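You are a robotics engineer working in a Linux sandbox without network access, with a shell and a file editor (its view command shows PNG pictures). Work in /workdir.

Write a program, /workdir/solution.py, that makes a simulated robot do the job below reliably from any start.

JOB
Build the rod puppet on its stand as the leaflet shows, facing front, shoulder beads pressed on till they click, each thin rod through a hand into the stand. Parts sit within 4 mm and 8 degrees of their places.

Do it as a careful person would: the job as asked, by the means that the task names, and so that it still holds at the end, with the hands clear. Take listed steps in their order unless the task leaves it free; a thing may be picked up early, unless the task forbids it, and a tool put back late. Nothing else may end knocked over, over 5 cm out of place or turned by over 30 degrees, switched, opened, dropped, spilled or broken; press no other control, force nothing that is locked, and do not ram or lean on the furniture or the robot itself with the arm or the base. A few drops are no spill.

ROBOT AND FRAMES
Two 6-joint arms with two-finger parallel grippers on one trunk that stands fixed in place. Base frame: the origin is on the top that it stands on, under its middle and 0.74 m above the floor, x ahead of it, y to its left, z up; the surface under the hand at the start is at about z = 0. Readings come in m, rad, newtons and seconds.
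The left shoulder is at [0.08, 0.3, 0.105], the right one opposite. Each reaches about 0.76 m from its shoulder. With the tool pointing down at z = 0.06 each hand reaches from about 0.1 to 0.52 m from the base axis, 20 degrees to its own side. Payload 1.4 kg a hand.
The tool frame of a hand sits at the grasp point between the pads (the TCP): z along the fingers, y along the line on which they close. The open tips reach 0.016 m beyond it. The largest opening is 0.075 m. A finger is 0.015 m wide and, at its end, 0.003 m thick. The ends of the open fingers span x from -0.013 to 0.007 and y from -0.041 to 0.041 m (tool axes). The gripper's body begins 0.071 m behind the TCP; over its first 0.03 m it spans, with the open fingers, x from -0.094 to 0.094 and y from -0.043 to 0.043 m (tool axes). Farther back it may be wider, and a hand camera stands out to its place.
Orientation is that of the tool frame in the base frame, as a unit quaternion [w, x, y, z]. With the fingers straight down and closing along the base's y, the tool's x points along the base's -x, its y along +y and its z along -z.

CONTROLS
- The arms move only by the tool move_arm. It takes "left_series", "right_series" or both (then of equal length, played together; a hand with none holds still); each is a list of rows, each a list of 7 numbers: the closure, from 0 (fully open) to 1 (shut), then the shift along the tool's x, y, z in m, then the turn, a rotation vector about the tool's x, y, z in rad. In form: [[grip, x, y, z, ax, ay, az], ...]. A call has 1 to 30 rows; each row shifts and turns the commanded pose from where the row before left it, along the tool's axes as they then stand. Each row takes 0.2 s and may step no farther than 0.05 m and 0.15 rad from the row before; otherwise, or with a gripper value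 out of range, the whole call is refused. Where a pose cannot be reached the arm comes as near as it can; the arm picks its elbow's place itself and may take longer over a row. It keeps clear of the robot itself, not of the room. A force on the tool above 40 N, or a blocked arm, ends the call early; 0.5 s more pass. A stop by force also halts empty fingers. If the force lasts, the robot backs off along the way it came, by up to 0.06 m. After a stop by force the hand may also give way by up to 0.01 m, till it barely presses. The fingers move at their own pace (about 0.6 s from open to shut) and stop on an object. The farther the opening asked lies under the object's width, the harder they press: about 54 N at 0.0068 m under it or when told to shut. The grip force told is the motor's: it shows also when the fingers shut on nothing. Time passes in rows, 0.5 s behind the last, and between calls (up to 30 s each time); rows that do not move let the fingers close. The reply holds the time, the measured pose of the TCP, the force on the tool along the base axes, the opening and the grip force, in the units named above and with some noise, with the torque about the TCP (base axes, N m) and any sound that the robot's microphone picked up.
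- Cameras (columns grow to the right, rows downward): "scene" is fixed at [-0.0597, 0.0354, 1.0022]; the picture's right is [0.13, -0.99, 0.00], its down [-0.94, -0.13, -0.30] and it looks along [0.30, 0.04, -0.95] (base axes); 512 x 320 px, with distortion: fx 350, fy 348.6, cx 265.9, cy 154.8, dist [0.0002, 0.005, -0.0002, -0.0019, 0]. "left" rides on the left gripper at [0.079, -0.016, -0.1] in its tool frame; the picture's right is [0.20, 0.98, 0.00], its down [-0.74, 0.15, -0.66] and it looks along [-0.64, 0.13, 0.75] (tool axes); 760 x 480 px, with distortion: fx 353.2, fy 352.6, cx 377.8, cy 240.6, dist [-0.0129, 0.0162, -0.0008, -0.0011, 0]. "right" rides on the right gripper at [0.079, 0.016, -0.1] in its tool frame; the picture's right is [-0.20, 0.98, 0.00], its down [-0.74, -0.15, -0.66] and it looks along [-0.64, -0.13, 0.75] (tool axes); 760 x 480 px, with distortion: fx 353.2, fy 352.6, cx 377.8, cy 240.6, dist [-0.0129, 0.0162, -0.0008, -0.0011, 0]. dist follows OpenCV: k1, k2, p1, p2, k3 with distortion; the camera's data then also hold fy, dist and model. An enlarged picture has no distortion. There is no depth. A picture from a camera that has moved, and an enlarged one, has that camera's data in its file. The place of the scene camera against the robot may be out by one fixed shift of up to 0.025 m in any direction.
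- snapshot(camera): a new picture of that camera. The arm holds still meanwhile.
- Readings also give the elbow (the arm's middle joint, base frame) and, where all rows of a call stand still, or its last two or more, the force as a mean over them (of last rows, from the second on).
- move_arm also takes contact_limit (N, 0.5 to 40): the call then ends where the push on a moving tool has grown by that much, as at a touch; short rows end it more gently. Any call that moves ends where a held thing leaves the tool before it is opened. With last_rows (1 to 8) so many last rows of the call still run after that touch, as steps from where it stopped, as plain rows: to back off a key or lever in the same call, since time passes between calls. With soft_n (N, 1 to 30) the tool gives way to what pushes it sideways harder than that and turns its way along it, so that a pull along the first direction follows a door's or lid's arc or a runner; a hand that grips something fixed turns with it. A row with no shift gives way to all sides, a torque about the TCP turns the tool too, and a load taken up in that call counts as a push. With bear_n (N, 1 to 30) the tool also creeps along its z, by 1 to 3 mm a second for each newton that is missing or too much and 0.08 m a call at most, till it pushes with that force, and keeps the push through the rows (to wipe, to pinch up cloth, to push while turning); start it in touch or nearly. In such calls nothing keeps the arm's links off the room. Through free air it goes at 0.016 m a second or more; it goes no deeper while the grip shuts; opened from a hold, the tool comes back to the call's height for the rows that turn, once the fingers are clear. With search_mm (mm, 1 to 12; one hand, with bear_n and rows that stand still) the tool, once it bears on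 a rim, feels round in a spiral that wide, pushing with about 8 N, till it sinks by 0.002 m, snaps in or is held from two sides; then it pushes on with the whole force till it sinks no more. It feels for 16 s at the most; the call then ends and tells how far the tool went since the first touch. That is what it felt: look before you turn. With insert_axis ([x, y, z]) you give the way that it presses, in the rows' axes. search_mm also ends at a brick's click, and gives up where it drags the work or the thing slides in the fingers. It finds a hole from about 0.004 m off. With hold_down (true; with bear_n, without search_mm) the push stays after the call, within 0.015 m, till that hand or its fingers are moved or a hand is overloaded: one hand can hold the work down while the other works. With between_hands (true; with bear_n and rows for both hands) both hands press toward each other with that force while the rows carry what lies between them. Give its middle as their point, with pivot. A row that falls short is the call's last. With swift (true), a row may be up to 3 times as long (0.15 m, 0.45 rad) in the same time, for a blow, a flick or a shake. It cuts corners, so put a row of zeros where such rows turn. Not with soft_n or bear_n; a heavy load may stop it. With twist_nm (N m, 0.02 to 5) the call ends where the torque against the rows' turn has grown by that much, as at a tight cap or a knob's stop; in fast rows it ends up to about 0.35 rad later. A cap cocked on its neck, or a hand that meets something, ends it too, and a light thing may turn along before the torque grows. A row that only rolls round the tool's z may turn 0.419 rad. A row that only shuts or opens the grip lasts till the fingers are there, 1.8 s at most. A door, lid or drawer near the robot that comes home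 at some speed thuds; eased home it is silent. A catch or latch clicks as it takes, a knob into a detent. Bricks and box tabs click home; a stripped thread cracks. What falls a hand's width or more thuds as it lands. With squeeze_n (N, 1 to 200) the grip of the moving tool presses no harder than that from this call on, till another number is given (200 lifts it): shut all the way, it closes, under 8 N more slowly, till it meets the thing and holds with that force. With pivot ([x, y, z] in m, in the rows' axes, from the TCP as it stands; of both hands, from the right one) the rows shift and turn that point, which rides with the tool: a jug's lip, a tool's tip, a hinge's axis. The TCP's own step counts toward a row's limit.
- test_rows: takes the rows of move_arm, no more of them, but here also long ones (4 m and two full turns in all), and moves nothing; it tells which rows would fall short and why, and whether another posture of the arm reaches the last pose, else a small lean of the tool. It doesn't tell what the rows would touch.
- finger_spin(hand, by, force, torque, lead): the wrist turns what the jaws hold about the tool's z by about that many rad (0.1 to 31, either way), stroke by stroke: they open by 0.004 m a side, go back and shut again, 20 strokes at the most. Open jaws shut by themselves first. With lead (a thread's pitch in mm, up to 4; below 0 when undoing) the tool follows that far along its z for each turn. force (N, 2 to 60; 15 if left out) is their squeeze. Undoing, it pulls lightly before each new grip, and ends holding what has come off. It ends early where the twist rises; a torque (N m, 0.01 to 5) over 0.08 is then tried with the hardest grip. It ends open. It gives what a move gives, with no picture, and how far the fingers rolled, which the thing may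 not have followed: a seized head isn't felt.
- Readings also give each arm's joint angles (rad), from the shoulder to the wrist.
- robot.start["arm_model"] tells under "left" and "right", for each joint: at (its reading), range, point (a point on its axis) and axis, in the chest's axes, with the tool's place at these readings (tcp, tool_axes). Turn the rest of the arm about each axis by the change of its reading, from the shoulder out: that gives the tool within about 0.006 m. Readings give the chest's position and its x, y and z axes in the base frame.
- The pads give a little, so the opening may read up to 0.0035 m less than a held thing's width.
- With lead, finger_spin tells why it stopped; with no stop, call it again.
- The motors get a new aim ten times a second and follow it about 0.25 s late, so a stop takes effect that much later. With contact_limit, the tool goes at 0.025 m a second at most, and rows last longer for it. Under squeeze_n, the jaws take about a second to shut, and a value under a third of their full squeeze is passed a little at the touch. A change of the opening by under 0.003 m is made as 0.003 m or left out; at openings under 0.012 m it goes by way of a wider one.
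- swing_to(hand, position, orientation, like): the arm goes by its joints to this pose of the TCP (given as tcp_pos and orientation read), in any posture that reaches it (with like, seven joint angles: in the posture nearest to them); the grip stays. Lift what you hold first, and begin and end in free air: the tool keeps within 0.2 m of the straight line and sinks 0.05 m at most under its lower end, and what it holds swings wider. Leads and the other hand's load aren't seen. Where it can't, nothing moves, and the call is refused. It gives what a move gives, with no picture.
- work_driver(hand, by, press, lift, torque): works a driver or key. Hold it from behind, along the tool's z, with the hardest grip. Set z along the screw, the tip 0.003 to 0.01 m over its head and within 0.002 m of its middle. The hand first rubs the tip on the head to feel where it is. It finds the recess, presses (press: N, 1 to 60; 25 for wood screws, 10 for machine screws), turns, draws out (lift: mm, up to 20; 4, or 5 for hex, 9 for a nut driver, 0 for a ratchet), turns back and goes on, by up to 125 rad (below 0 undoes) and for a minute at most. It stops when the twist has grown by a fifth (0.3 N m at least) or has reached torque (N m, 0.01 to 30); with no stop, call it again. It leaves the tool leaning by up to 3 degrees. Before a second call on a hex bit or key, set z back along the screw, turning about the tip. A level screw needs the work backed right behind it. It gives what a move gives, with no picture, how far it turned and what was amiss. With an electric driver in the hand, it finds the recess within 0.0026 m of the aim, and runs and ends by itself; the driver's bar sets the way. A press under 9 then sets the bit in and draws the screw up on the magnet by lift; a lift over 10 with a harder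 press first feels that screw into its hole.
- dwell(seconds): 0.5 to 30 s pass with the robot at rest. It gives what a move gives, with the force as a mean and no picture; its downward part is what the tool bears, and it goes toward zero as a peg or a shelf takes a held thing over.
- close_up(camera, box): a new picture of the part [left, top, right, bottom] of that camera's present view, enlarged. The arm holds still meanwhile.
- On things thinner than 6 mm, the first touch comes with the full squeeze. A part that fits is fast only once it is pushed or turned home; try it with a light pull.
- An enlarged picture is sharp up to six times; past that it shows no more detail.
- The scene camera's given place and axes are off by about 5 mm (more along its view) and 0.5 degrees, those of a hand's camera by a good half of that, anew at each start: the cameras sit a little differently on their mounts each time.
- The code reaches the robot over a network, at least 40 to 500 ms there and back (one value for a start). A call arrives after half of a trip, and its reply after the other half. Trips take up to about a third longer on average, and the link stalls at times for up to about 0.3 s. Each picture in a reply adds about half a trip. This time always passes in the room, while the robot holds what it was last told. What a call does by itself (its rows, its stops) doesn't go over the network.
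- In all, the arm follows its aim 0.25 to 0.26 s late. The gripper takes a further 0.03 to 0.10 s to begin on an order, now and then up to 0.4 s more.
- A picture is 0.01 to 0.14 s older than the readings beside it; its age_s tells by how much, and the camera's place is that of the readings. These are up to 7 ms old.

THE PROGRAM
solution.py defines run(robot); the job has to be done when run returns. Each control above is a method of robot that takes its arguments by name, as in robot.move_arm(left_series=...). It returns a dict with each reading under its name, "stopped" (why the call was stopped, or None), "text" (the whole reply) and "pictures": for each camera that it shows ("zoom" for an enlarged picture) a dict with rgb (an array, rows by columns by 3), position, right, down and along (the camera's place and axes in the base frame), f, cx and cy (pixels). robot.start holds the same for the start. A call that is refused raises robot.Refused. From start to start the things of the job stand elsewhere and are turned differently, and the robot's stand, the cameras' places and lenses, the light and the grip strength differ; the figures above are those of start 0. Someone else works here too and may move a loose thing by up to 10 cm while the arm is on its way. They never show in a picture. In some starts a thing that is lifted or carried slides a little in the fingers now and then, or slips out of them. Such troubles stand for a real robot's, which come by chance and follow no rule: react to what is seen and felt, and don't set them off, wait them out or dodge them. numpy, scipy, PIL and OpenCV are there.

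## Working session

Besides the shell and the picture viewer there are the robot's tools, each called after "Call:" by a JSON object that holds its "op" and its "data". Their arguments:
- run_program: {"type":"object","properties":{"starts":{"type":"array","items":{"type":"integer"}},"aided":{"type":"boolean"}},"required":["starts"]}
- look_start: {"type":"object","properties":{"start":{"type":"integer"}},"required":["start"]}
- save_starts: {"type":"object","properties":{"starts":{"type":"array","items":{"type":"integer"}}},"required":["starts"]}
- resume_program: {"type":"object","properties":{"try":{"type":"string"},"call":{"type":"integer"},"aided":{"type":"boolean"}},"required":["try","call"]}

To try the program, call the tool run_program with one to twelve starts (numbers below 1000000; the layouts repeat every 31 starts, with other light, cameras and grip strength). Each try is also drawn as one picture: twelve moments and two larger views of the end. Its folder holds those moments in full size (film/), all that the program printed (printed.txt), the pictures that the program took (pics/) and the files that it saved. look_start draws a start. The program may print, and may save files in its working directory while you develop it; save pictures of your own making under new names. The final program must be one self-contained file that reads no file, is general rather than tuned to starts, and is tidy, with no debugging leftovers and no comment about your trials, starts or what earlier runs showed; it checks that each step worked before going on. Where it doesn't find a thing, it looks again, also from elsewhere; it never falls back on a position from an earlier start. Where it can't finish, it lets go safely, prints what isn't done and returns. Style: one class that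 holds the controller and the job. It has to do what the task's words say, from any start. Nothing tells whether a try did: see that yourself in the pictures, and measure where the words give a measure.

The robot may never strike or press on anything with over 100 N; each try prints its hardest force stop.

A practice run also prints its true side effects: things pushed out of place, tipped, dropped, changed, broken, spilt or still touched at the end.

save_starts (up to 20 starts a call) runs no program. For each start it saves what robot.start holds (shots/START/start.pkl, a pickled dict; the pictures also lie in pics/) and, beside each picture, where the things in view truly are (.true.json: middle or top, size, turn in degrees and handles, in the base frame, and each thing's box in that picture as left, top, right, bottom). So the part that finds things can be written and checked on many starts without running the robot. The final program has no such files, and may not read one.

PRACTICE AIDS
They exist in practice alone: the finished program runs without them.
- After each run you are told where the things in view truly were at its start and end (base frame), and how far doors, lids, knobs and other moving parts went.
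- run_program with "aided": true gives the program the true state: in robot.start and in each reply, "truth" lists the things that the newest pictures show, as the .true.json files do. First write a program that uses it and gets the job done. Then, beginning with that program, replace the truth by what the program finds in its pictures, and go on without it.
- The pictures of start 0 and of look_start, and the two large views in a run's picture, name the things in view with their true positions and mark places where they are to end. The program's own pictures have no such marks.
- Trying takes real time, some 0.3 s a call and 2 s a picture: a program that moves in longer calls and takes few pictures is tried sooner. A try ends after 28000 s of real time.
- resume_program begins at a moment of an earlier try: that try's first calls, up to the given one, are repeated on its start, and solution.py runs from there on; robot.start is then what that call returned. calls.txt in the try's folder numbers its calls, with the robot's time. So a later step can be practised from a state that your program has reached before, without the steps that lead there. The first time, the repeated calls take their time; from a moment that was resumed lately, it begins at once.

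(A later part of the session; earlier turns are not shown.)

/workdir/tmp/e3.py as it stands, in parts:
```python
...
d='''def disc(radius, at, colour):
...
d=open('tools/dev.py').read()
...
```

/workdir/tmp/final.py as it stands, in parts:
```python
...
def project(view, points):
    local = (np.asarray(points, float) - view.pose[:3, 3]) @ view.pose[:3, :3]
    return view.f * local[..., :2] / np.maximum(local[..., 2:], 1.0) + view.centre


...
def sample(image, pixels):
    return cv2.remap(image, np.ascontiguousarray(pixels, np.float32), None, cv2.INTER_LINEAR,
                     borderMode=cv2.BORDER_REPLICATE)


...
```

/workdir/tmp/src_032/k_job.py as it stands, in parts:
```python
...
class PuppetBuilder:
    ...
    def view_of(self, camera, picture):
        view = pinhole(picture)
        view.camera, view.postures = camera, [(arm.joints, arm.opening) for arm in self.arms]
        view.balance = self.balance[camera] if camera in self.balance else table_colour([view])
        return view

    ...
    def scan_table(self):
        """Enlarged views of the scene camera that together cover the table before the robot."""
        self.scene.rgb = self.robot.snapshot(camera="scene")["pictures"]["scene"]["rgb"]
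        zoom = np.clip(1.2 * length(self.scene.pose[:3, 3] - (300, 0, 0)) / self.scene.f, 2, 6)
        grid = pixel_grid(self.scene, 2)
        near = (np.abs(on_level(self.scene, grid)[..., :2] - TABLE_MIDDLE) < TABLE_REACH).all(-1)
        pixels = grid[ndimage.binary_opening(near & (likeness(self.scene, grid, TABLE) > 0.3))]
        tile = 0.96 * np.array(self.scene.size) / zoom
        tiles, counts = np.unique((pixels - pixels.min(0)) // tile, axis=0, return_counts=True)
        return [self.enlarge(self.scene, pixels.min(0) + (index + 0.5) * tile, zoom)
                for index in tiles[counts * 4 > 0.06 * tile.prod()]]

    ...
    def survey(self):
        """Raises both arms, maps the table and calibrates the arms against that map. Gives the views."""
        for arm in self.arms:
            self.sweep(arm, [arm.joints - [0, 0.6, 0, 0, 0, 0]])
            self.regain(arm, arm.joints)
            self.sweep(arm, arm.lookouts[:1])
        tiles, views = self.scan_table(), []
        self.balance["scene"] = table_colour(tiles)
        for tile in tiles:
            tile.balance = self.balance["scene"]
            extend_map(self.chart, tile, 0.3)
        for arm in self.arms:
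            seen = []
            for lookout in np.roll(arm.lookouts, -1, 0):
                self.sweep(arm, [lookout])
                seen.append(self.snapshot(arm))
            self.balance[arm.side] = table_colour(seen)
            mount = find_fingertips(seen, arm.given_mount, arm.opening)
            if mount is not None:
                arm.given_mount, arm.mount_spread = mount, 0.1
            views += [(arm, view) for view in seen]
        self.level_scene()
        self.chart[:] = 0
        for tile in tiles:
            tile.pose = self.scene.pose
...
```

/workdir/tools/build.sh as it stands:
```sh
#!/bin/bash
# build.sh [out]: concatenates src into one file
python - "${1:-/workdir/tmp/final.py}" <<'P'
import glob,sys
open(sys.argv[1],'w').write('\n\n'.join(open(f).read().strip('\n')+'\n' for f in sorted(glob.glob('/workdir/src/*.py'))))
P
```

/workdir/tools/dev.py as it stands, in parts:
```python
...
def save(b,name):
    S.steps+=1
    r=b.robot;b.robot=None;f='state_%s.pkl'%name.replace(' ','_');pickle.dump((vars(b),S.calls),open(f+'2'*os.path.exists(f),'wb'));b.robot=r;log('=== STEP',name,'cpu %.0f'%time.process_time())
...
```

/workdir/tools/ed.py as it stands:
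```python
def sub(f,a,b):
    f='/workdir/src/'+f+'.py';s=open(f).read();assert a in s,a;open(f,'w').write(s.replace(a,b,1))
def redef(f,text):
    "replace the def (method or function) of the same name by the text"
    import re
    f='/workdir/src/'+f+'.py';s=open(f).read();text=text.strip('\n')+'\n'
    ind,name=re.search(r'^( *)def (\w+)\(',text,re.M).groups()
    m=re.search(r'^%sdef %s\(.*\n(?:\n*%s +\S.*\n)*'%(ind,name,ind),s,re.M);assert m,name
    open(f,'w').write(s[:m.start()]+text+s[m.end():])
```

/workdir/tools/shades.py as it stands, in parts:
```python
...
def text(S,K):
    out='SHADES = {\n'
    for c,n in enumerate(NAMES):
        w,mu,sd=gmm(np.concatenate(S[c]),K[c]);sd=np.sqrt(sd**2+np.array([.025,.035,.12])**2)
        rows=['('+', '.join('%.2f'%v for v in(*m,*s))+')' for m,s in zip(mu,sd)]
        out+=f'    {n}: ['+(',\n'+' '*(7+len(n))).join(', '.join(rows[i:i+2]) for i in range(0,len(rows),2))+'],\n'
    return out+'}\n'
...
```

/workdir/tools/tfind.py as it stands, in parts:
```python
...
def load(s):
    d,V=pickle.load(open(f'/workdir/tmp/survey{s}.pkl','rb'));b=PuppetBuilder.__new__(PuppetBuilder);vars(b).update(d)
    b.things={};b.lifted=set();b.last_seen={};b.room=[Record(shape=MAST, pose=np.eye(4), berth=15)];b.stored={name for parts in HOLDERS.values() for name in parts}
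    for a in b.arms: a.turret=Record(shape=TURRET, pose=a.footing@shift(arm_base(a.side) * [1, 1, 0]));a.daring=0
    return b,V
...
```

```bash
cd /workdir && OPENBLAS_NUM_THREADS=1 python tools/tsc.py | paste - - 
```

```text
89 27 2 d 0.01 0.02 0.00 old 13 1.00 new 13 1.00	86 24 2 d 0.01 -0.01 -0.03 old 13 1.00 new 13 1.00
61 30 2 d -0.01 -0.01 -0.06 old 9 1.00 new 9 1.00	60 29 2 d -0.16 0.04 -0.34 old 3 0.00 new 4 1.00
58 27 2 d -0.00 -0.02 -0.04 old 12 1.00 new 12 1.00	135 11 2 d 0.01 -0.00 -0.04 old 14 1.00 new 14 1.00
134 10 2 d -0.01 0.00 -0.16 old 9 1.00 new 8 1.00	130 6 2 d 0.00 -0.01 -0.02 old 11 1.00 new 11 1.00
128 4 2 d 0.01 0.01 -0.12 old 11 1.00 new 11 1.00	117 24 2 d 0.00 0.01 -0.04 old 10 1.00 new 10 1.00
113 20 2 d 0.02 -0.01 -0.02 old 14 1.00 new 14 1.00	110 17 2 d 0.01 -0.01 -0.02 old 12 1.00 new 12 1.00
95 2 2 d -0.02 -0.02 -0.04 old 10 1.00 new 10 1.00	94 1 2 d -0.00 -0.00 -0.04 old 12 0.99 new 12 0.99
93 0 2 d -0.00 0.01 -0.06 old 13 1.00 new 13 1.00	80 18 2 d 0.00 -0.03 -0.04 old 11 1.00 new 11 1.00
150 26 2 d 0.02 -0.00 -0.01 old 13 1.00 new 13 1.00	138 14 2 d -0.01 0.00 -0.06 old 13 1.00 new 13 1.00
118 25 2 d -0.01 -0.02 -0.04 old 10 0.99 new 10 0.99	106 13 2 d 0.00 0.00 -0.03 old 11 1.00 new 11 1.00
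105 12 2 d 0.01 -0.00 -0.04 old 11 1.00 new 11 1.00	101 8 2 d 0.01 0.01 -0.06 old 13 1.00 new 13 1.00
100 7 2 d 0.01 -0.02 -0.11 old 11 1.00 new 11 1.00	83 21 2 d -0.00 -0.02 -0.01 old 8 0.98 new 8 0.98
78 16 2 d -0.01 -0.01 -0.10 old 11 1.00 new 11 1.00	30 30 2 d -0.01 -0.00 -0.06 old 12 1.00 new 12 1.00
29 29 2 d 0.00 0.00 -0.08 old 8 1.00 new 8 1.00	27 27 2 d -0.01 0.01 -0.07 old 12 1.00 new 11 1.00
208 22 2 d 0.02 -0.01 -0.02 old 12 1.00 new 12 1.00	129 5 2 d -0.00 -0.01 -0.08 old 14 1.00 new 14 1.00
112 19 2 d 0.00 0.01 -0.05 old 10 1.00 new 10 1.00	102 9 2 d 0.00 -0.00 -0.07 old 12 1.00 new 12 1.00
99 6 2 d 0.00 -0.01 -0.03 old 10 1.00 new 10 1.00	97 4 2 d -0.01 -0.01 -0.15 old 10 1.00 new 10 1.00
82 20 2 d -0.01 -0.01 -0.06 old 13 1.00 new 13 1.00	79 17 2 d 0.00 0.01 -0.02 old 11 1.00 new 11 1.00
75 13 2 d 0.00 0.01 -0.05 old 12 1.00 new 12 1.00	74 12 2 d 0.00 0.02 -0.03 old 12 1.00 new 12 1.00
72 10 2 d 0.00 0.00 -0.10 old 8 1.00 new 8 1.00	55 24 2 d 0.01 0.01 -0.05 old 12 1.00 new 12 1.00
50 19 2 d -0.00 -0.00 -0.04 old 9 0.99 new 9 0.99	177 22 2 d -0.02 -0.01 -0.08 old 12 1.00 new 12 1.00
127 3 2 d 0.01 0.01 -0.01 old 12 1.00 new 12 1.00	104 11 2 d 0.01 0.02 -0.06 old 15 1.00 new 15 1.00
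9 9 2 d 0.03 0.01 -0.07 old 10 1.00 new 10 1.00	8 8 2 d -0.01 -0.01 -0.07 old 13 1.00 new 13 1.00
7 7 2 d 0.00 -0.01 -0.06 old 12 1.00 new 12 1.00	6 6 2 d 0.01 -0.00 -0.04 old 13 1.00 new 13 1.00
5 5 2 d -0.00 -0.00 -0.08 old 11 1.00 new 11 1.00	4 4 2 d -0.00 0.01 -0.09 old 12 1.00 new 12 1.00
3 3 2 d 0.01 -0.01 0.01 old 11 1.00 new 11 1.00	2 2 2 d -0.02 0.00 -0.16 old 8 1.00 new 8 1.00
11 11 2 d 0.01 -0.01 -0.08 old 15 1.00 new 15 1.00	10 10 2 d 0.02 0.00 -0.09 old 12 1.00 new 12 1.00
1 1 2 d -0.01 0.00 -0.04 old 11 1.00 new 11 1.00	0 0 2 d 0.00 -0.00 -0.05 old 13 1.00 new 13 1.00
96 3 2 d -0.00 -0.01 0.05 old 13 1.00 new 13 1.00	87 25 2 d 0.00 0.00 -0.04 old 11 1.00 new 11 1.00
85 23 2 d 0.00 -0.00 -0.01 old 11 1.00 new 11 1.00	71 9 2 d 0.01 -0.00 -0.05 old 12 0.99 new 12 0.99
70 8 2 d -0.00 -0.01 -0.02 old 13 1.00 new 13 1.00	69 7 2 d -0.00 0.00 -0.09 old 12 1.00 new 12 1.00
68 6 2 d 0.02 -0.00 -0.04 old 11 1.00 new 11 1.00	67 5 2 d 0.00 -0.01 -0.04 old 13 1.00 new 13 1.00
66 4 2 d 0.00 0.00 -0.08 old 5 1.00 new 5 1.00	64 2 2 d 0.01 0.00 -0.06 old 11 1.00 new 11 1.00
63 1 2 d 0.00 0.00 -0.09 old 12 1.00 new 12 1.00	62 0 2 d 0.01 -0.02 -0.01 old 12 1.00 new 12 1.00
76 14 2 d 0.00 0.00 -0.08 old 13 1.00 new 13 1.00	73 11 2 d 0.02 -0.01 -0.04 old 14 1.00 new 14 1.00
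57 26 2 d 0.02 -0.02 -0.04 old 14 1.00 new 14 1.00	54 23 2 d 0.01 -0.01 -0.02 old 12 1.00 new 12 1.00
52 21 2 d -0.01 0.00 -0.03 old 10 1.00 new 10 1.00	51 20 2 d 0.02 -0.00 -0.08 old 13 1.00 new 13 1.00
49 18 2 d -0.01 -0.00 -0.12 old 13 1.00 new 13 1.00	48 17 2 d 0.00 -0.02 -0.01 old 11 1.00 new 12 1.00
47 16 2 d 0.00 -0.01 -0.03 old 11 1.00 new 11 1.00	43 12 2 d 0.02 -0.01 -0.02 old 12 1.00 new 12 1.00
146 22 2 d -0.01 0.02 -0.14 old 10 1.00 new 10 1.00	24 24 2 d 0.01 0.01 -0.07 old 13 1.00 new 13 1.00
23 23 2 d 0.01 0.00 0.00 old 11 0.97 new 11 0.97	22 22 2 d -0.05 -0.09 -0.38 old 5 1.00 new 5 1.00
19 19 2 d -0.00 -0.02 -0.04 old 11 1.00 new 11 1.00	17 17 2 d -0.01 -0.01 -0.03 old 12 1.00 new 12 1.00
16 16 2 d 0.01 -0.01 -0.08 old 13 1.00 new 13 1.00	84 22 1 d 0.00 0.00 -0.12 old 12 1.00 new 12 1.00
53 22 1 d 0.00 0.01 -0.12 old 9 1.00 new 9 1.00	115 22 1 d 0.00 0.02 -0.13 old 12 1.00 new 12 1.00
26 26 2 d 0.01 0.01 -0.05 old 14 1.00 new 14 1.00	25 25 2 d -0.00 -0.02 -0.05 old 11 1.00 new 11 1.00
21 21 2 d -0.01 -0.01 -0.06 old 13 1.00 new 13 1.00	20 20 2 d 0.01 -0.01 -0.06 old 11 1.00 new 11 1.00
18 18 2 d 0.01 0.02 -0.07 old 11 1.00 new 11 1.00	65 3 2 d 0.01 0.01 -0.02 old 11 1.00 new 11 1.00
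45 14 2 d 0.00 -0.00 -0.04 old 11 1.00 new 11 1.00	44 13 2 d 0.00 0.03 -0.07 old 11 1.00 new 11 1.00
41 10 2 d -0.00 0.00 -0.07 old 9 1.00 new 9 1.00	40 9 2 d 0.02 0.00 -0.08 old 12 1.00 new 12 1.00
39 8 2 d 0.01 0.00 -0.05 old 12 1.00 new 12 1.00	38 7 2 d 0.01 -0.01 -0.10 old 11 1.00 new 11 1.00
36 5 2 d -0.00 0.02 -0.07 old 8 1.00 new 8 1.00	35 4 2 d -0.00 -0.01 -0.09 old 10 1.00 new 10 1.00
33 2 2 d 0.01 -0.01 -0.07 old 9 1.00 new 9 1.00	32 1 2 d 0.01 0.01 -0.06 old 13 1.00 new 13 1.00
31 0 2 d 0.01 -0.01 -0.04 old 11 1.00 new 11 1.00	42 11 2 d 0.01 -0.00 -0.05 old 15 1.00 new 15 1.00
37 6 2 d 0.02 -0.00 -0.08 old 11 1.00 new 11 1.00	12 12 1 d 0.01 0.02 -0.03 old 10 1.00 new 10 1.00
13 13 1 d 0.00 0.01 -0.05 old 13 1.00 new 13 1.00	14 14 1 d -0.01 -0.00 -0.08 old 14 0.98 new 14 0.98
```

```bash
cd /workdir && cat > tools/pl.py <<'E'
import sys,glob
from PIL import Image,ImageDraw
run=sys.argv[1];n=int(sys.argv[2]);W=1520//n;H=W*12//19
fs=[f for k in sys.argv[3:] for f in glob.glob(f'/workdir/runs/{run}/pics/{int(k):03d}_*.png')]
im=Image.new('RGB',(W*n,H*((len(fs)+n-1)//n)))
for c,f in enumerate(fs):
    t=Image.open(f).convert('RGB').resize((W,H)); ImageDraw.Draw(t).text((3,3),f.split('/')[-1],fill=(255,255,0)); im.paste(t,(c%n*W,c//n*H))
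im.save('/workdir/tmp/m.jpg',quality=88)
E
ls runs/032_start117/pics/*.png | sed 's/.*\///;s/.png//' | sort -n | awk -F_ '($1>=540 && $1<=594)||($1>=717 && $1<=990)' | sed 's/_zoom/z/;s/_left/L/;s/_right/R/;s/_scene/S/' | tr '\n' ' '; python tools/pl.py 032_start117 4 599 600 603 604 632 633 641 645 672 680 684 698 699 719 720
```

```text
540z 541z 542z 547S 551L 552z 555L 556z 562z 565z 568z 571z 573z 577z 589z 590z 719L 720z 723L 724z 728R 731L 732z 736L 740L 744L 748R 752R 755R 760L 764L 767R 772L 777S 778S 779z 780z 781z 782z 783z 784z 785z 786z 787z 788z 789z 790L 791R 794L 795z 798L 799z 806L 807z 810S 811S 812z 813z 814z 815z 816z 817z 818z 819z 820z 821z 822z 823L 824R 827L 828z 834L 835z 840L 841z 852S 853S 854z 855z 856z 857z 858z 859z 860z 861z 862z 863z 864z 865L 866R 869L 870z 876L 877z 881L 882z 890S 891S 892z 893z 894z 895z 896z 897z 898z 899z 900z 901z 902z 903L 904R 907L 908z 914L 915z 918L 919z 929S 930S 931z 932z 933z 934z 935z 936z 937z 938z 939z 940z 941z 942L 943R 946L 947z 950S 954L 955z 958L 959z 968L 969z 975L 976z 979S 983L 984z 987L 988z 
```

View /workdir/tmp/m.jpg

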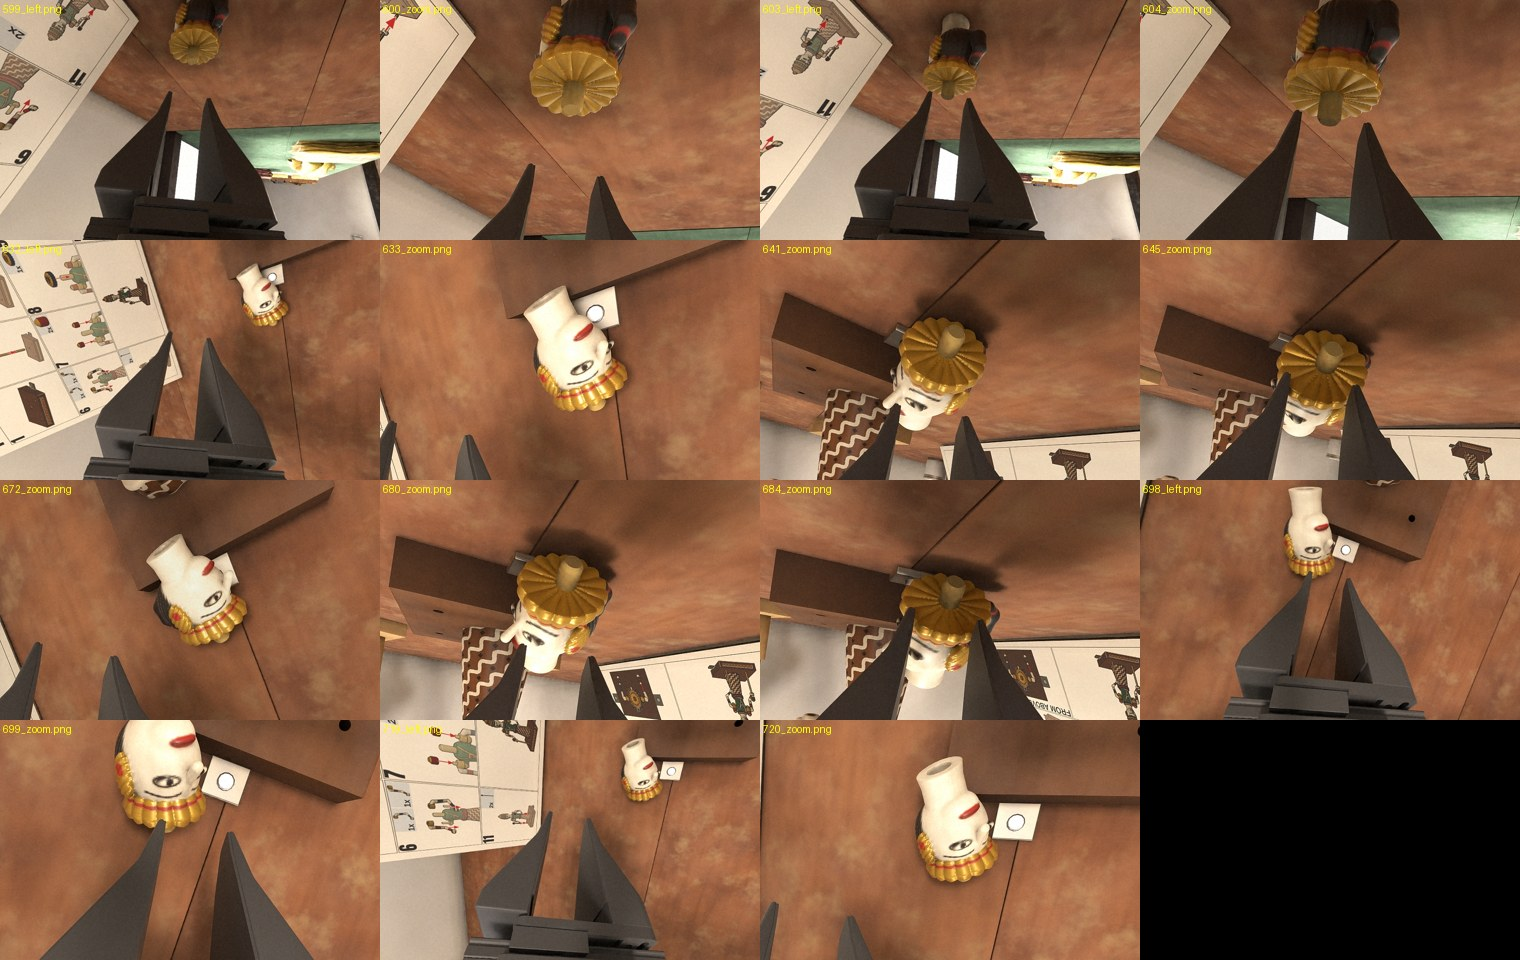

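```bash
cd /workdir && cat > tools/e5.py <<'E'
from ed import *
redef('d_table','''
def table_colour(images):
    """The logarithm of the table's colour in one camera: the commonest reddish brown in its images."""
    pixels = np.concatenate([rgb[::6, ::6].reshape(-1, 3) for rgb in images]).astype(float) + 8
    redness = np.log(pixels[:, 0] / pixels[:, 1])
    reddish = np.percentile(redness, 92)
    return np.log(np.median(pixels[np.abs(redness - reddish + 0.04) < 0.09], 0)).astype(np.float32)


def table_in_front(view):
    """The image of the table between the arms, however little of the view it takes up."""
    return sample(view.rgb, project(view, np.mgrid[100:550:2, -300:300:2, 0:1].T[0]))
''')
sub('k_job','else table_colour([view])','else table_colour([view.rgb])')
sub('k_job','table_colour(tiles)','table_colour([tile.rgb for tile in tiles])')
sub('k_job','table_colour(seen)','table_colour([view.rgb for view in seen])')
sub('k_job','''["pictures"]["scene"]["rgb"]
        zoom = np.clip(1.2''','''["pictures"]["scene"]["rgb"]
        self.scene.balance = table_colour([table_in_front(self.scene)])
        zoom = np.clip(1.2''')
E
python tools/e5.py && python tools/undef.py; grep -n "table_colour" tools/*.py | cut -c1-120; grep -n "self.scene\.rgb\|self.scene)" src/*.py
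python - <<'E'
import glob,json,re,numpy as np
seen={}
for f in glob.glob('/workdir/runs/*/pics/000_scene.json')+glob.glob('/workdir/shots/*/pics/000_scene.json'):
    k=int(re.findall(r'(\d+)/pics',f)[0]);d=json.load(open(f));p=np.array(d['position']);v=p-[.3,0,0]
    seen[k]=(np.linalg.norm(v)*1000/d['f'],v[2]/np.linalg.norm(v),p.round(2).tolist(),d['f'])
print(len(seen))
for k,v in sorted(seen.items(),key=lambda kv:kv[1][1])[:12]: print(k,k%31,'%.2f %.2f'%v[:2],v[2:])
E
sed -n '/def build/,$p' src/k_job.py | tail -75
```

```text
self attrs unknown set() lines 2512 longest 125
tools/e5.py:3:def table_colour(images):
tools/e5.py:15:sub('k_job','else table_colour([view])','else table_colour([view.rgb])')
tools/e5.py:16:sub('k_job','table_colour(tiles)','table_colour([tile.rgb for tile in tiles])')
tools/e5.py:17:sub('k_job','table_colour(seen)','table_colour([view.rgb for view in seen])')
tools/e5.py:20:        self.scene.balance = table_colour([table_in_front(self.scene)])
tools/ref.py:5:    tl=[v for v in V if v.camera=='scene'];b.balance['scene']=table_colour(tl)
tools/tsc.py:26:    old=S.table_colour([v0]);new=S.table_colour([S.Record(rgb=S.sample(v.rgb,S.project(v,G)))])
src/k_job.py:258:        self.scene.rgb = self.robot.snapshot(camera="scene")["pictures"]["scene"]["rgb"]
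src/k_job.py:259:        self.scene.balance = table_colour([table_in_front(self.scene)])
src/k_job.py:331:        view = Record(**{**vars(self.scene), "robot": robot})
111
22 22 4.05 0.27 ([-0.57, 1.49, 0.48], 440.6)
60 29 4.63 0.27 ([-0.54, 1.78, 0.55], 440.6)
66 4 2.19 0.37 ([0.22, 0.89, 0.35], 440.6)
134 10 4.05 0.43 ([-0.66, 1.29, 0.77], 440.6)
2 2 4.94 0.64 ([-0.28, 1.56, 1.4], 440.6)
53 22 4.18 0.66 ([-0.16, 1.31, 1.22], 440.6)
83 21 3.20 0.67 ([-0.73, 0.16, 0.94], 440.6)
97 4 4.18 0.68 ([-0.46, 1.11, 1.25], 440.6)
146 22 3.29 0.70 ([-0.08, 0.97, 1.01], 440.6)
72 10 2.72 0.71 ([0.09, 0.74, 0.78], 402.0)
29 29 3.80 0.74 ([-0.18, 1.03, 1.23], 440.6)
69 7 4.15 0.75 ([-0.04, 1.15, 1.38], 440.6)
    def build(self):
        for name in STEPS:
            for arm in self.arms:
                arm.daring = arm.stops = 0
            if name in ("collar", "first thin rod"):
                self.persist(self.settle, "torso")
            if name not in self.built:
                self.persist(self.add_part, name)
        for _ in range(3):
            if not any([self.persist(self.add_part, name) for name in EASILY_DISTURBED]):
                break

    def clear_hands(self):
        """Puts back whatever a hand still holds, and takes both hands away from the work."""
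        for arm in self.arms:
            if arm.held:
                self.put_back(arm)
        self.park()

    def run(self):
        try:
            self.look_around()
            self.build()
        except Exception as trouble:
            print(f"Not finished: {trouble}. Not fitted:", ", ".join(n for n in STEPS if n not in self.built) or "nothing")
            self.recover(trouble)
        with contextlib.suppress(Setback):
            self.persist(self.clear_hands)


def run(robot):
    PuppetBuilder(robot).run()
```

Call:
{"op": "save_starts", "data": {"starts": [300,301,302,303,304,305,306,308,309,310,311,312,313,314,315,316,317,318,319,320]}}

```text
shots/300: start.pkl, pics/000_scene.true.json, pics/000_right.true.json, pics/000_left.true.json
shots/301: start.pkl, pics/000_scene.true.json, pics/000_right.true.json, pics/000_left.true.json
shots/302: start.pkl, pics/000_scene.true.json, pics/000_right.true.json, pics/000_left.true.json
shots/303: start.pkl, pics/000_scene.true.json, pics/000_right.true.json, pics/000_left.true.json
start 304: the simulator could not run this start; take another
shots/305: start.pkl, pics/000_scene.true.json, pics/000_right.true.json, pics/000_left.true.json
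shots/306: start.pkl, pics/000_scene.true.json, pics/000_right.true.json, pics/000_left.true.json
shots/308: start.pkl, pics/000_scene.true.json, pics/000_right.true.json, pics/000_left.true.json
shots/309: start.pkl, pics/000_scene.true.json, pics/000_right.true.json, pics/000_left.true.json
shots/310: start.pkl, pics/000_scene.true.json, pics/000_right.true.json, pics/000_left.true.json
shots/311: start.pkl, pics/000_scene.true.json, pics/000_right.true.json, pics/000_left.true.json
shots/312: start.pkl, pics/000_scene.true.json, pics/000_right.true.json, pics/000_left.true.json
shots/313: start.pkl, pics/000_scene.true.json, pics/000_right.true.json, pics/000_left.true.json
shots/314: start.pkl, pics/000_scene.true.json, pics/000_right.true.json, pics/000_left.true.json
shots/315: start.pkl, pics/000_scene.true.json, pics/000_right.true.json, pics/000_left.true.json
shots/316: start.pkl, pics/000_scene.true.json, pics/000_right.true.json, pics/000_left.true.json
shots/317: start.pkl, pics/000_scene.true.json, pics/000_right.true.json, pics/000_left.true.json
shots/318: start.pkl, pics/000_scene.true.json, pics/000_right.true.json, pics/000_left.true.json
shots/319: start.pkl, pics/000_scene.true.json, pics/000_right.true.json, pics/000_left.true.json
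shots/320: start.pkl, pics/000_scene.true.json, pics/000_right.true.json, pics/000_left.true.json
```

```bash
cd /workdir; ls -d runs/*_start22 runs/*_start66; for r in runs/*_start22 runs/*_start66; do echo $r; tail -2 $r/log.txt | cut -c1-200; done; cat > tools/cams.py <<'E'
import glob,json,re,numpy as np
seen={}
for f in glob.glob('/workdir/shots/*/pics/000_scene.json'):
    k=int(re.findall(r'(\d+)/pics',f)[0]);d=json.load(open(f));p=np.array(d['position']);v=p-[.3,0,0]
    if k>=300: seen[k]=(np.linalg.norm(v)*1000/d['f'],v[2]/np.linalg.norm(v),p.round(2).tolist(),d['f'])
print(len(seen))
for k,v in sorted(seen.items(),key=lambda kv:kv[1][1])[:8]: print(k,k%31,'%.2f %.2f'%v[:2],v[2:])
E
python tools/cams.py; cat tools/dev.py | head -70; sed -n '/def look_around/,/def take_stock/p' src/k_job.py | head -120
```

```text
runs/023_start22
runs/025_start22
runs/027_start66
runs/023_start22
 397  712 SETBACK pick Setback the right arm was stopped
 397  712 ERROR [('build', 2320), ('persist', 2305), ('add_part', 2274), ('fetch', 2261), ('pick', 1942), ('travel', 1431), ('sweep', 1392), ('play', 1374)] Setback('the right arm was stopped')
runs/025_start22
 384  692 SETBACK pick Setback the right arm was stopped
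 384  692 ERROR [('<module>', 34), ('build', 2364), ('g', 32), ('persist', 2349), ('add_part', 2318), ('fetch', 2305), ('g', 32), ('pick', 1986), ('travel', 1453), ('sweep', 1414), ('play2', 88), ('pl
runs/027_start66
 711 1291 home crown top (0.0 0.0) h 0.0  | yaws -2 -0 4 -4 | true 
 716 1317 END 
19
319 9 5.10 0.67 ([-1.33, 0.37, 1.5], 440.6)
314 4 3.24 0.69 ([-0.16, 0.93, 0.98], 440.6)
320 10 2.74 0.72 ([0.12, 0.74, 0.79], 399.5)
317 7 4.18 0.83 ([-0.13, 0.93, 1.53], 440.6)
308 29 2.65 0.85 ([-0.08, -0.04, 0.61], 272.4)
315 5 3.55 0.90 ([0.11, -0.47, 1.04], 324.6)
303 24 3.52 0.91 ([-0.0, 0.55, 1.39], 433.6)
302 23 3.37 0.93 ([-0.04, -0.26, 1.08], 343.8)
"""dev harness: log.txt, fit overlays (ov/), state pickles per step (state_<step>.pkl) for resume (tmp/resume.txt = path of state)"""
import os
os.environ['OPENBLAS_NUM_THREADS']='1'
from dv import overlay
from ga import *
import traceback
from judge import judge
cv2.setNumThreads(1)
S=Record(calls=0,t=0,n=0,reply=None,steps=0,plays=[],truths=[])
def log(*a):
    with open('log.txt','a') as f: print('%4d %4.0f'%(S.calls,S.t),*a,file=f)
def v(x,p=1): return '('+' '.join('%.*f'%(p,a) for a in np.ravel(x))+')'
class Spy:
    def __init__(s,r): s.r=r;s.start=r.start;s.Refused=r.Refused
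    def __getattr__(s,n):
        def call(**k):
            try: r=getattr(s.r,n)(**k)
            except s.Refused as e: log('REFUSED',n,str(e)[:200]);raise
            S.calls+=1;S.t=r.get('t',S.t)
            if 'left_opening' in r: S.reply=r
            if r.get('truth'): S.truths.append((S.calls,n,r['truth']))
            if r.get('stopped'): log('STOPPED',r['stopped'])
            for l in r['text'].split('\n'):
                if any(w in l.lower() for w in('heard','short','clear of')): log('TEXT',l[:200])
            return r
        return call
def wrap(name,before=None,after=None):
    f=getattr(PuppetBuilder,name,None)
    if not f: return
    def g(b,*a,**k):
        if before: before(b,*a,**k)
        try: r=f(b,*a,**k)
        except Setback as e:
            if not hasattr(e,'seen'): e.seen=1;log('SETBACK',name,type(e).__name__,e)
            raise
        if after: after(r,b,*a,**k)
        return r
    setattr(PuppetBuilder,name,g)
def force(arm): return v(S.reply[arm.side+'_contact_force'],0)
def ov(b,tag,things,views):
    os.makedirs('ov',exist_ok=True);ims=[]
    for w in views:
        im=(255*(w.rgb/255)**.8).astype(np.uint8)
        for t,c in zip(things[::-1],((0,255,255),(255,0,255),(0,255,0))):
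            for p in project(w,visible_edges(t,w,[o for o in b.around()+w.robot if o is not t]).points): cv2.circle(im,(int(p[0]*16),int(p[1]*16)),16,c,-1,cv2.LINE_AA,4)
        ims.append(im[:,120:640] if im.shape[1]>700 else im)
    if ims: mont('ov/%04d_%s.jpg'%(S.calls,tag),ims,len(ims))
_fit=G['fit']
def fit2(m,views,things):
    p=[t.pose for t in m];dd=[t.doubt for t in m];_fit(m,views,things)
    if S.steps and m:
        os.makedirs('fits',exist_ok=True)
        V=[Record(**{**vars(w),'order':0,'sighting':0,'rgb':cv2.imencode('.jpg',w.rgb[...,::-1],[cv2.IMWRITE_JPEG_QUALITY,97,cv2.IMWRITE_JPEG_SAMPLING_FACTOR,cv2.IMWRITE_JPEG_SAMPLING_FACTOR_444])[1]}) for w in views]
        f='fits/%04d_%s.pkl'%(S.calls,m[-1].kind.replace(' ',''))
        if not os.path.exists(f): pickle.dump((m,V,things,list(zip(p,dd))),open(f,'wb'))
        log('  fit',''.join(w.camera[0] for w in views),*['%s s%d/%d d%s r%s'%(t.kind,100*t.support,t.shown,v(t.pose[:3,3]-q[:3,3]),v(np.degrees(Rotation.from_matrix(t.pose[:3,:3]@q[:3,:3].T).as_rotvec()))) for t,q in zip(m,p)]);ov(S.b,m[-1].kind.replace(' ',''),m,views)
G['fit']=fit2
def save(b,name):
    S.steps+=1
    r=b.robot;b.robot=None;f='state_%s.pkl'%name.replace(' ','_');pickle.dump((vars(b),S.calls),open(f+'2'*os.path.exists(f),'wb'));b.robot=r;log('=== STEP',name,'cpu %.0f'%time.process_time())
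def pl(p,b,n): log('plan',n,p.arm.side,'tilt %d w%d cost %.1f at%s'%(np.degrees(np.arcsin(p.grip.tool[2,0])),p.grip.width,p.cost,v(p.start[:3,3],0)),'spot'+v(p.spot[:2,3],0) if getattr(p,'spot',None) is not None else '','turn %s %.0f'%(p.turn.name,np.degrees(p.turn.heading-yaw_of(b.things[p.turn.name].pose))) if p.turn else '')
wrap('persist',lambda b,f,*a:f.__name__=='g' or save(b,f.__name__[0]+' '+(a or ['end'])[0]));wrap('forget',lambda b,t:log('FORGET',t.kind));wrap('plan',None,pl);wrap('plan_turn',None,pl)
wrap('find',None,lambda r,b,n,*a,**k:log('find',n,n in b.things,r and ('%.2f'%r.merit,v(r.pose[:3,3],0))))
wrap('explore',None,lambda r,b,V,h:log('explore',len(h),[(w.camera,getattr(w,'located',0)) for w in r]))
wrap('carry',None,lambda r,b,arm,f,h,*a,**k:log('  carry %.1f'%h,v(upright(0,0,yaw_of(f))[:3,:3]@r),'F',force(arm),'op %.1f'%arm.opening))
wrap('pick',None,lambda r,b,p:log('picked op %.1f'%p.arm.opening,'off',v(apply(p.arm.grip@p.grip.tool,PAD)-PAD)))
wrap('measure',None,lambda r,b,arm,par,m,*a:log(' measured',v(arm.held.pose[:3,3]-r[:3,3]),'tilt',v(np.degrees(arm.held.pose[:2,2])),v(np.degrees(r[:2,2]))))
def hm(r,b,n):
    o=invert(b.seat_of(n))@b.things[n].pose
    log('home',n,'top',v(o[:2,2]*115),'h %.1f'%o[2,3],'' if STEPS[n].kind in ROUND else 'yaw %.1f'%np.degrees(yaw_of(o)),'| yaws',*['%.0f'%np.degrees(yaw_of(invert(b.things['stand'].pose)@b.things[k].pose)) for k in('torso','red arm','blue arm','head') if k in b.built],'| true',report(b))
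    def look_around(self):
        views = self.survey()
        self.lay_out_room(views)
        self.seek([*HOLDERS, *LOOSE_PARTS], views)
        self.face_torso(views)

    def build(self):
        for name in STEPS:
            for arm in self.arms:
                arm.daring = arm.stops = 0
            if name in ("collar", "first thin rod"):
                self.persist(self.settle, "torso")
            if name not in self.built:
                self.persist(self.add_part, name)
        for _ in range(3):
            if not any([self.persist(self.add_part, name) for name in EASILY_DISTURBED]):
                break

    def clear_hands(self):
        """Puts back whatever a hand still holds, and takes both hands away from the work."""
        for arm in self.arms:
            if arm.held:
                self.put_back(arm)
        self.park()

    def run(self):
        try:
            self.look_around()
            self.build()
        except Exception as trouble:
            print(f"Not finished: {trouble}. Not fitted:", ", ".join(n for n in STEPS if n not in self.built) or "nothing")
            self.recover(trouble)
        with contextlib.suppress(Setback):
            self.persist(self.clear_hands)


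def run(robot):
    PuppetBuilder(robot).run()
```

Call:
{"op": "save_starts", "data": {"starts": [321,322,323,324,326,327,328,329,330,331,332,333,334,336,337,339,340,363,370,401]}}

```text
shots/321: start.pkl, pics/000_scene.true.json, pics/000_right.true.json, pics/000_left.true.json
shots/322: start.pkl, pics/000_scene.true.json, pics/000_right.true.json, pics/000_left.true.json
shots/323: start.pkl, pics/000_scene.true.json, pics/000_right.true.json, pics/000_left.true.json
shots/324: start.pkl, pics/000_scene.true.json, pics/000_right.true.json, pics/000_left.true.json
shots/326: start.pkl, pics/000_scene.true.json, pics/000_right.true.json, pics/000_left.true.json
shots/327: start.pkl, pics/000_scene.true.json, pics/000_right.true.json, pics/000_left.true.json
shots/328: start.pkl, pics/000_scene.true.json, pics/000_right.true.json, pics/000_left.true.json
shots/329: start.pkl, pics/000_scene.true.json, pics/000_right.true.json, pics/000_left.true.json
shots/330: start.pkl, pics/000_scene.true.json, pics/000_right.true.json, pics/000_left.true.json
shots/331: start.pkl, pics/000_scene.true.json, pics/000_right.true.json, pics/000_left.true.json
shots/332: start.pkl, pics/000_scene.true.json, pics/000_right.true.json, pics/000_left.true.json
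shots/333: start.pkl, pics/000_scene.true.json, pics/000_right.true.json, pics/000_left.true.json
shots/334: start.pkl, pics/000_scene.true.json, pics/000_right.true.json, pics/000_left.true.json
shots/336: start.pkl, pics/000_scene.true.json, pics/000_right.true.json, pics/000_left.true.json
shots/337: start.pkl, pics/000_scene.true.json, pics/000_right.true.json, pics/000_left.true.json
shots/339: start.pkl, pics/000_scene.true.json, pics/000_right.true.json, pics/000_left.true.json
shots/340: start.pkl, pics/000_scene.true.json, pics/000_right.true.json, pics/000_left.true.json
shots/363: start.pkl, pics/000_scene.true.json, pics/000_right.true.json, pics/000_left.true.json
shots/370: start.pkl, pics/000_scene.true.json, pics/000_right.true.json, pics/000_left.true.json
shots/401: start.pkl, pics/000_scene.true.json, pics/000_right.true.json, pics/000_left.true.json
```

```bash
cd /workdir; python tools/cams.py
```

```text
39
333 23 5.18 0.60 ([-1.37, 0.76, 1.36], 440.6)
319 9 5.10 0.67 ([-1.33, 0.37, 1.5], 440.6)
314 4 3.24 0.69 ([-0.16, 0.93, 0.98], 440.6)
320 10 2.74 0.72 ([0.12, 0.74, 0.79], 399.5)
339 29 3.81 0.74 ([-0.17, 1.02, 1.25], 440.6)
323 13 3.31 0.78 ([-0.0, 0.57, 0.8], 309.9)
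331 21 3.27 0.80 ([-0.55, 0.11, 1.16], 440.6)
317 7 4.18 0.83 ([-0.13, 0.93, 1.53], 440.6)
```

```bash
cd /workdir && cp solution.py tmp/final_032.py && tools/build.sh /workdir/tmp/final_033.py && printf "import sys;sys.path.insert(0,'/workdir/tools')\nfrom dev import run\n" > solution.py; cat tmp/resume.txt 2>/dev/null; tail -32 tools/dev.py | cut -c1-220; cat tools/ga.py | head
```

```text
011_start0/state_first_bead.pkl
wrap('recover',lambda b,e:log('RECOVER',type(e).__name__,e));wrap('holder_follows',None,lambda r,*a:log('follows',r))
wrap('let_go',lambda b,*a:log('let go'))
_cm=G['chest_mark']
def cm(*a):
    r=_cm(*a);log('chest %.2f'%r);return r
G['chest_mark']=cm
_play=PuppetBuilder.play
def play2(b,arm,P,*a,**k):
    q0,c0=arm.joints,arm.command
    try: return _play(b,arm,P,*a,**k)
    finally:
        r=S.reply;S.plays.append(dict(call=S.calls,side=arm.side,q0=q0,c0=c0,P=np.array(P),q=arm.joints,F=r[arm.side+'_contact_force'],T=r[arm.side+'_ft_torque'],raw=r[arm.side+'_joint angles'],by=[f.name for f in traceb
PuppetBuilder.play=play2
del run
def run(robot):
    r=Spy(robot)
    try:
        if robot.start.get('t',99)>1:
            w=open('/workdir/tmp/resume.txt').read().split();k=os.getcwd().split('start')[1].split('_')[0]
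            d,S.calls=pickle.load(open('/workdir/runs/'+[x for x in w if x.split('/')[0].split('start')[1].split('_')[0]==k][0],'rb'))
            b=S.b=PuppetBuilder.__new__(PuppetBuilder);vars(b).update(d);b.robot=r
            for t in b.things.values(): t.shape=SHAPES[t.kind]
            for a in b.arms: a.daring=getattr(a,"daring",0);a.attempts=a.stops=0;b.lifted=set()
            b.take_readings(r.dwell(seconds=0.5))
        else:
            b=S.b=PuppetBuilder(r)
            if not os.path.exists('/workdir/tmp/exp.py'): b.look_around()
        if os.path.exists('/workdir/tmp/exp.py'): exec(open('/workdir/tmp/exp.py').read(),{**globals(),'b':b});return
        b.build();b.clear_hands();r.snapshot(camera='scene');print('done');log('END',report(b,True))
    except Exception as e:
        log('ERROR',[(f.name,f.lineno) for f in traceback.extract_tb(e.__traceback__) if f.filename=="src"],repr(e));print(b.built[-1:],repr(e))
    pickle.dump(S.plays,open('plays.pkl','wb'));pickle.dump(S.truths,open('truths.pkl','wb'))
from ds import *
import glob,os,time
G=load_src([os.path.basename(f)[:-3] for f in sorted(glob.glob('/workdir/src/*.py'))]);globals().update({k:v for k,v in G.items() if k[:2]!='__'})
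np.set_printoptions(precision=2,suppress=True,linewidth=160)
```

Call:
{"op": "run_program", "data": {"starts": [60,22]}}

```text
start 60: the program ran to its end; ended at 2493 s after 1224 calls; force stops 0; side effects: none; picture: runs/035_start60/film.png
truly, at the start (base frame, m): thick main rod middle [0.38, -0.423, 0.101], turned -89.0 degrees; batik puppet skirt middle [0.211, -0.192, 0.039], turned 63.0 degrees; red sash ring middle [0.278, 0.12, 0.007], turned -100.0 degrees; green puppet torso middle [0.305, -0.013, 0.027], turned -102.0 degrees; blue collar middle [0.549, 0.066, 0.006], turned 84.0 degrees; white-faced puppet head middle [0.371, 0.181, 0.036], turned 57.0 degrees; gold puppet crown middle [0.438, 0.117, 0.021], turned 142.0 degrees; red-cuffed puppet arm middle [0.195, -0.333, 0.054], turned -112.0 degrees; thin hand rod middle [0.381, -0.501, 0.07], turned -89.0 degrees; blue-cuffed puppet arm middle [0.159, -0.418, 0.054], turned -113.0 degrees; puppet leaflet middle [0.62, -0.231, 0.133], turned -98.0 degrees; rod holder middle [0.376, -0.498, 0.013], turned -89.0 degrees; arm holder middle [0.186, -0.379, 0.042], turned -112.0 degrees; folded yellow t-shirt middle [0.374, 0.649, 0.031], turned -98.0 degrees; folded yellow t-shirt middle [0.382, 0.649, 0.01], turned -101.0 degrees; red paint tin middle [0.604, -0.6, 0.025], turned -99.0 degrees
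truly, at the end (base frame, m): batik puppet skirt middle [0.347, -0.194, 0.065], turned 54.0 degrees; green puppet torso middle [0.346, -0.193, 0.145], turned -103.0 degrees; blue collar middle [0.549, 0.066, 0.006], turned 84.0 degrees; white-faced puppet head middle [0.371, 0.181, 0.036], turned 57.0 degrees; gold puppet crown middle [0.438, 0.117, 0.021], turned 142.0 degrees; red-cuffed puppet arm middle [0.333, -0.154, 0.133], turned -102.0 degrees; blue-cuffed puppet arm middle [0.318, -0.224, 0.133], turned -99.0 degrees; red shoulder bead middle [0.337, -0.779, 0.007], turned -103.0 degrees; red shoulder bead middle [0.125, -0.552, 0.008], turned 135.0 degrees; puppet leaflet middle [0.62, -0.231, 0.133], turned -98.0 degrees; folded yellow t-shirt middle [0.374, 0.649, 0.031], turned -98.0 degrees; folded yellow t-shirt middle [0.382, 0.649, 0.01], turned -101.0 degrees
['blue arm'] Setback('not found: first bead')

start 22: the program ran to its end; ended at 1323 s after 768 calls; force stops 0; side effects: none; picture: runs/035_start22/film.png
truly, at the start (base frame, m): thick main rod middle [0.367, -0.29, 0.101], turned -114.0 degrees; batik puppet skirt middle [0.394, 0.102, 0.039], turned 91.0 degrees; red sash ring middle [0.299, 0.084, 0.007], turned -29.0 degrees; green puppet torso middle [0.48, 0.179, 0.027], turned -35.0 degrees; white-faced puppet head middle [0.37, 0.233, 0.036], turned -123.0 degrees; gold puppet crown middle [0.316, 0.395, 0.021], turned -1.0 degrees; red-cuffed puppet arm middle [0.282, -0.229, 0.054], turned -117.0 degrees; thin hand rod middle [0.336, -0.361, 0.07], turned -114.0 degrees; blue-cuffed puppet arm middle [0.24, -0.311, 0.054], turned -118.0 degrees; rod holder middle [0.332, -0.357, 0.013],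 turned -114.0 degrees; arm holder middle [0.269, -0.274, 0.042], turned -117.0 degrees; puppet leaflet middle [0.621, -0.097, 0.133], turned -99.0 degrees; white paint tin middle [0.568, -0.52, 0.025], turned -59.0 degrees
truly, at the end (base frame, m): batik puppet skirt middle [0.346, -0.052, 0.065], turned 103.0 degrees; red sash ring middle [0.345, -0.052, 0.111], turned -48.0 degrees; green puppet torso middle [0.345, -0.052, 0.144], turned -99.0 degrees; blue collar middle [0.345, -0.052, 0.174], turned 58.0 degrees; white-faced puppet head middle [0.347, -0.052, 0.216], turned -99.0 degrees; gold puppet crown middle [0.344, -0.052, 0.261], turned -19.0 degrees; red-cuffed puppet arm middle [0.33, -0.013, 0.133], turned -102.0 degrees; thin hand rod middle [0.308, -0.005, 0.07], turned -49.0 degrees; blue-cuffed puppet arm middle [0.318, -0.085, 0.133], turned -98.0 degrees; thin hand rod middle [0.296, -0.085, 0.07], turned -50.0 degrees; red shoulder bead middle [0.341, -0.081, 0.171], turned -145.0 degrees; arm holder middle [0.269, -0.274, 0.042], turned -117.0 degrees; rod holder middle [0.333, -0.357, 0.013], turned -114.0 degrees
done
```

```bash
cd /workdir; cp tmp/final_033.py solution.py; grep -v "  fit\|  carry\| measured" runs/035_start60/log.txt | cut -c1-170 | awk 'NR<=40 || /STEP|SETBACK|RECOVER|FORGET|ERROR|plan|picked|TEXT/' | head -110; grep -n "STEP a first bead" runs/035_start60/log.txt; wc -l runs/035_start60/log.txt
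```

```text
  39   69 find stand True ('0.41', '(375 -178 -0)')
  39   69 find rod holder True ('0.63', '(406 -479 -0)')
  39   69 find arm holder True ('0.72', '(217 -362 0)')
  39   69 find skirt True ('0.43', '(241 -178 0)')
  39   69 find torso True ('0.49', '(332 -1 -0)')
  39   69 find head True ('0.54', '(398 190 -0)')
  39   69 find crown True ('0.51', '(462 129 -0)')
  39   69 find sash False ('0.21', '(303 133 0)')
  39   69 find collar True ('0.60', '(572 81 -0)')
  39   69 find first bead True ('0.56', '(266 -628 0)')
  39   69 find second bead False ('0.10', '(317 132 0)')
  43  105 explore 1 [('right', True), ('right', 0)]
  43  105 find sash True ('0.27', '(304 130 -0)')
  43  105 find second bead False ('0.04', '(508 -632 0)')
  47  122 explore 0 [('right', True)]
  47  122 find second bead False ('0.19', '(160 -532 -0)')
  50  129 explore 0 [('right', True)]
  50  129 find second bead True ('0.31', '(160 -532 -0)')
  50  129 chest 1.93
  50  129 === STEP a main rod cpu 46
  56  140 plan main rod right tilt -35 w12 cost 4.0 at(410 -403 6)  
  70  161 picked op 10.7 off (0.9 0.0 -0.3)
  74  167 follows False
  82  181   align left (-6.1 3.9 -1.0)
  88  195   align left (-6.1 3.7 -1.0)
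  96  208 let go
 107  224 home main rod top (-0.0 0.0) h 0.0  | yaws | true 
 107  224 === STEP a skirt cpu 55
 113  238 plan skirt right tilt -59 w39 cost 7.1 at(241 -178 0)  
 126  264 picked op 37.0 off (0.1 0.0 -1.0)
 138  286   align left (-1.8 4.7 6.9)
 144  299   align left (-2.0 4.6 6.4)
 155  320   align left (-1.9 6.8 7.4)
 165  338   align left (-1.9 7.0 8.0)
 182  365 let go
 192  384 home skirt top (-0.0 -0.0) h 0.0  | yaws | true 
 192  384 === STEP a sash cpu 70
 197  396 plan sash right tilt -48 w39 cost 6.5 at(304 130 -0)  
 211  419 picked op 38.5 off (-1.3 0.0 1.3)
 234  452 let go
 246  474 === STEP a torso cpu 86
 251  490 plan torso right tilt -48 w64 cost 6.8 at(332 -1 -0)  
 263  511 picked op 62.5 off (0.9 0.0 0.0)
 294  563 === STEP a red arm cpu 96
 301  580 plan red arm right tilt -29 w15 cost 5.7 at(244 -330 72)  
 312  597 picked op 14.0 off (-0.2 0.0 -1.0)
 337  631 === STEP a blue arm cpu 104
 341  638 plan blue arm right tilt 0 w15 cost 10.1 at(215 -403 72)  turn blue arm -131
 352  659 SETBACK pick Missing the blue arm is not between the fingers
 352  659 RECOVER Missing the blue arm is not between the fingers
 352  659 FORGET blue arm
 366  669 plan blue arm right tilt 0 w15 cost 9.8 at(217 -412 72)  turn blue arm -131
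 379  695 SETBACK pick Missing the blue arm is not between the fingers
 379  695 RECOVER Missing the blue arm is not between the fingers
 379  695 FORGET blue arm
 393  705 plan blue arm right tilt 0 w15 cost 9.9 at(218 -412 71)  turn blue arm -131
 404  728 SETBACK pick Missing the blue arm is not between the fingers
 404  728 RECOVER Missing the blue arm is not between the fingers
 404  728 FORGET blue arm
 417  738 plan blue arm right tilt 0 w15 cost 10.3 at(218 -412 71)  turn blue arm -131
 428  762 picked op 14.0 off (-0.7 0.0 0.1)
 444  795 plan blue arm right tilt -42 w15 cost 4.5 at(215 -402 72)  
 455  811 picked op 14.0 off (0.6 0.0 -0.8)
 482  856 === STEP a first bead cpu 144
 488  870 plan first bead right tilt -24 w14 cost 5.2 at(266 -628 0)  
 502  889 SETBACK pick Missing the bead is not between the fingers
 502  889 RECOVER Missing the bead is not between the fingers
 502  889 FORGET bead
 515  898 plan first bead right tilt -24 w14 cost 5.3 at(265 -630 0)  
 530  920 SETBACK pick Missing the bead is not between the fingers
 530  920 RECOVER Missing the bead is not between the fingers
 530  920 FORGET bead
 543  929 plan first bead right tilt -24 w14 cost 5.3 at(264 -631 0)  
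 555  947 SETBACK pick Missing the bead is not between the fingers
 555  947 RECOVER Missing the bead is not between the fingers
 555  947 FORGET bead
 568  956 plan first bead right tilt -24 w14 cost 5.3 at(264 -631 0)  
 582  976 SETBACK pick Missing the bead is not between the fingers
 582  976 RECOVER Missing the bead is not between the fingers
 582  976 FORGET bead
 595  986 plan first bead right tilt -24 w14 cost 5.3 at(264 -632 0)  
 609 1006 SETBACK pick Missing the bead is not between the fingers
 609 1006 RECOVER Missing the bead is not between the fingers
 609 1006 FORGET bead
 622 1016 plan first bead right tilt -24 w14 cost 5.3 at(265 -632 0)  
 634 1034 SETBACK pick Missing the bead is not between the fingers
 634 1034 RECOVER Missing the bead is not between the fingers
 634 1034 FORGET bead
 701 1201 RECOVER Setback not found: first bead
 765 1347 RECOVER Setback not found: first bead
 828 1510 RECOVER Setback not found: first bead
 894 1675 RECOVER Setback not found: first bead
 958 1818 RECOVER Setback not found: first bead
1023 1989 RECOVER Setback not found: first bead
1090 2142 RECOVER Setback not found: first bead
1155 2311 RECOVER Setback not found: first bead
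1224 2492 SETBACK persist Setback not found: first bead
1224 2492 ERROR [('build', 2488), ('persist', 2473), ('add_part', 2441), ('fetch', 2424), ('take_stock', 1889), ('seek', 1832)] Setback('not found: first bead')
298: 482  856 === STEP a first bead cpu 144
601 runs/035_start60/log.txt
```

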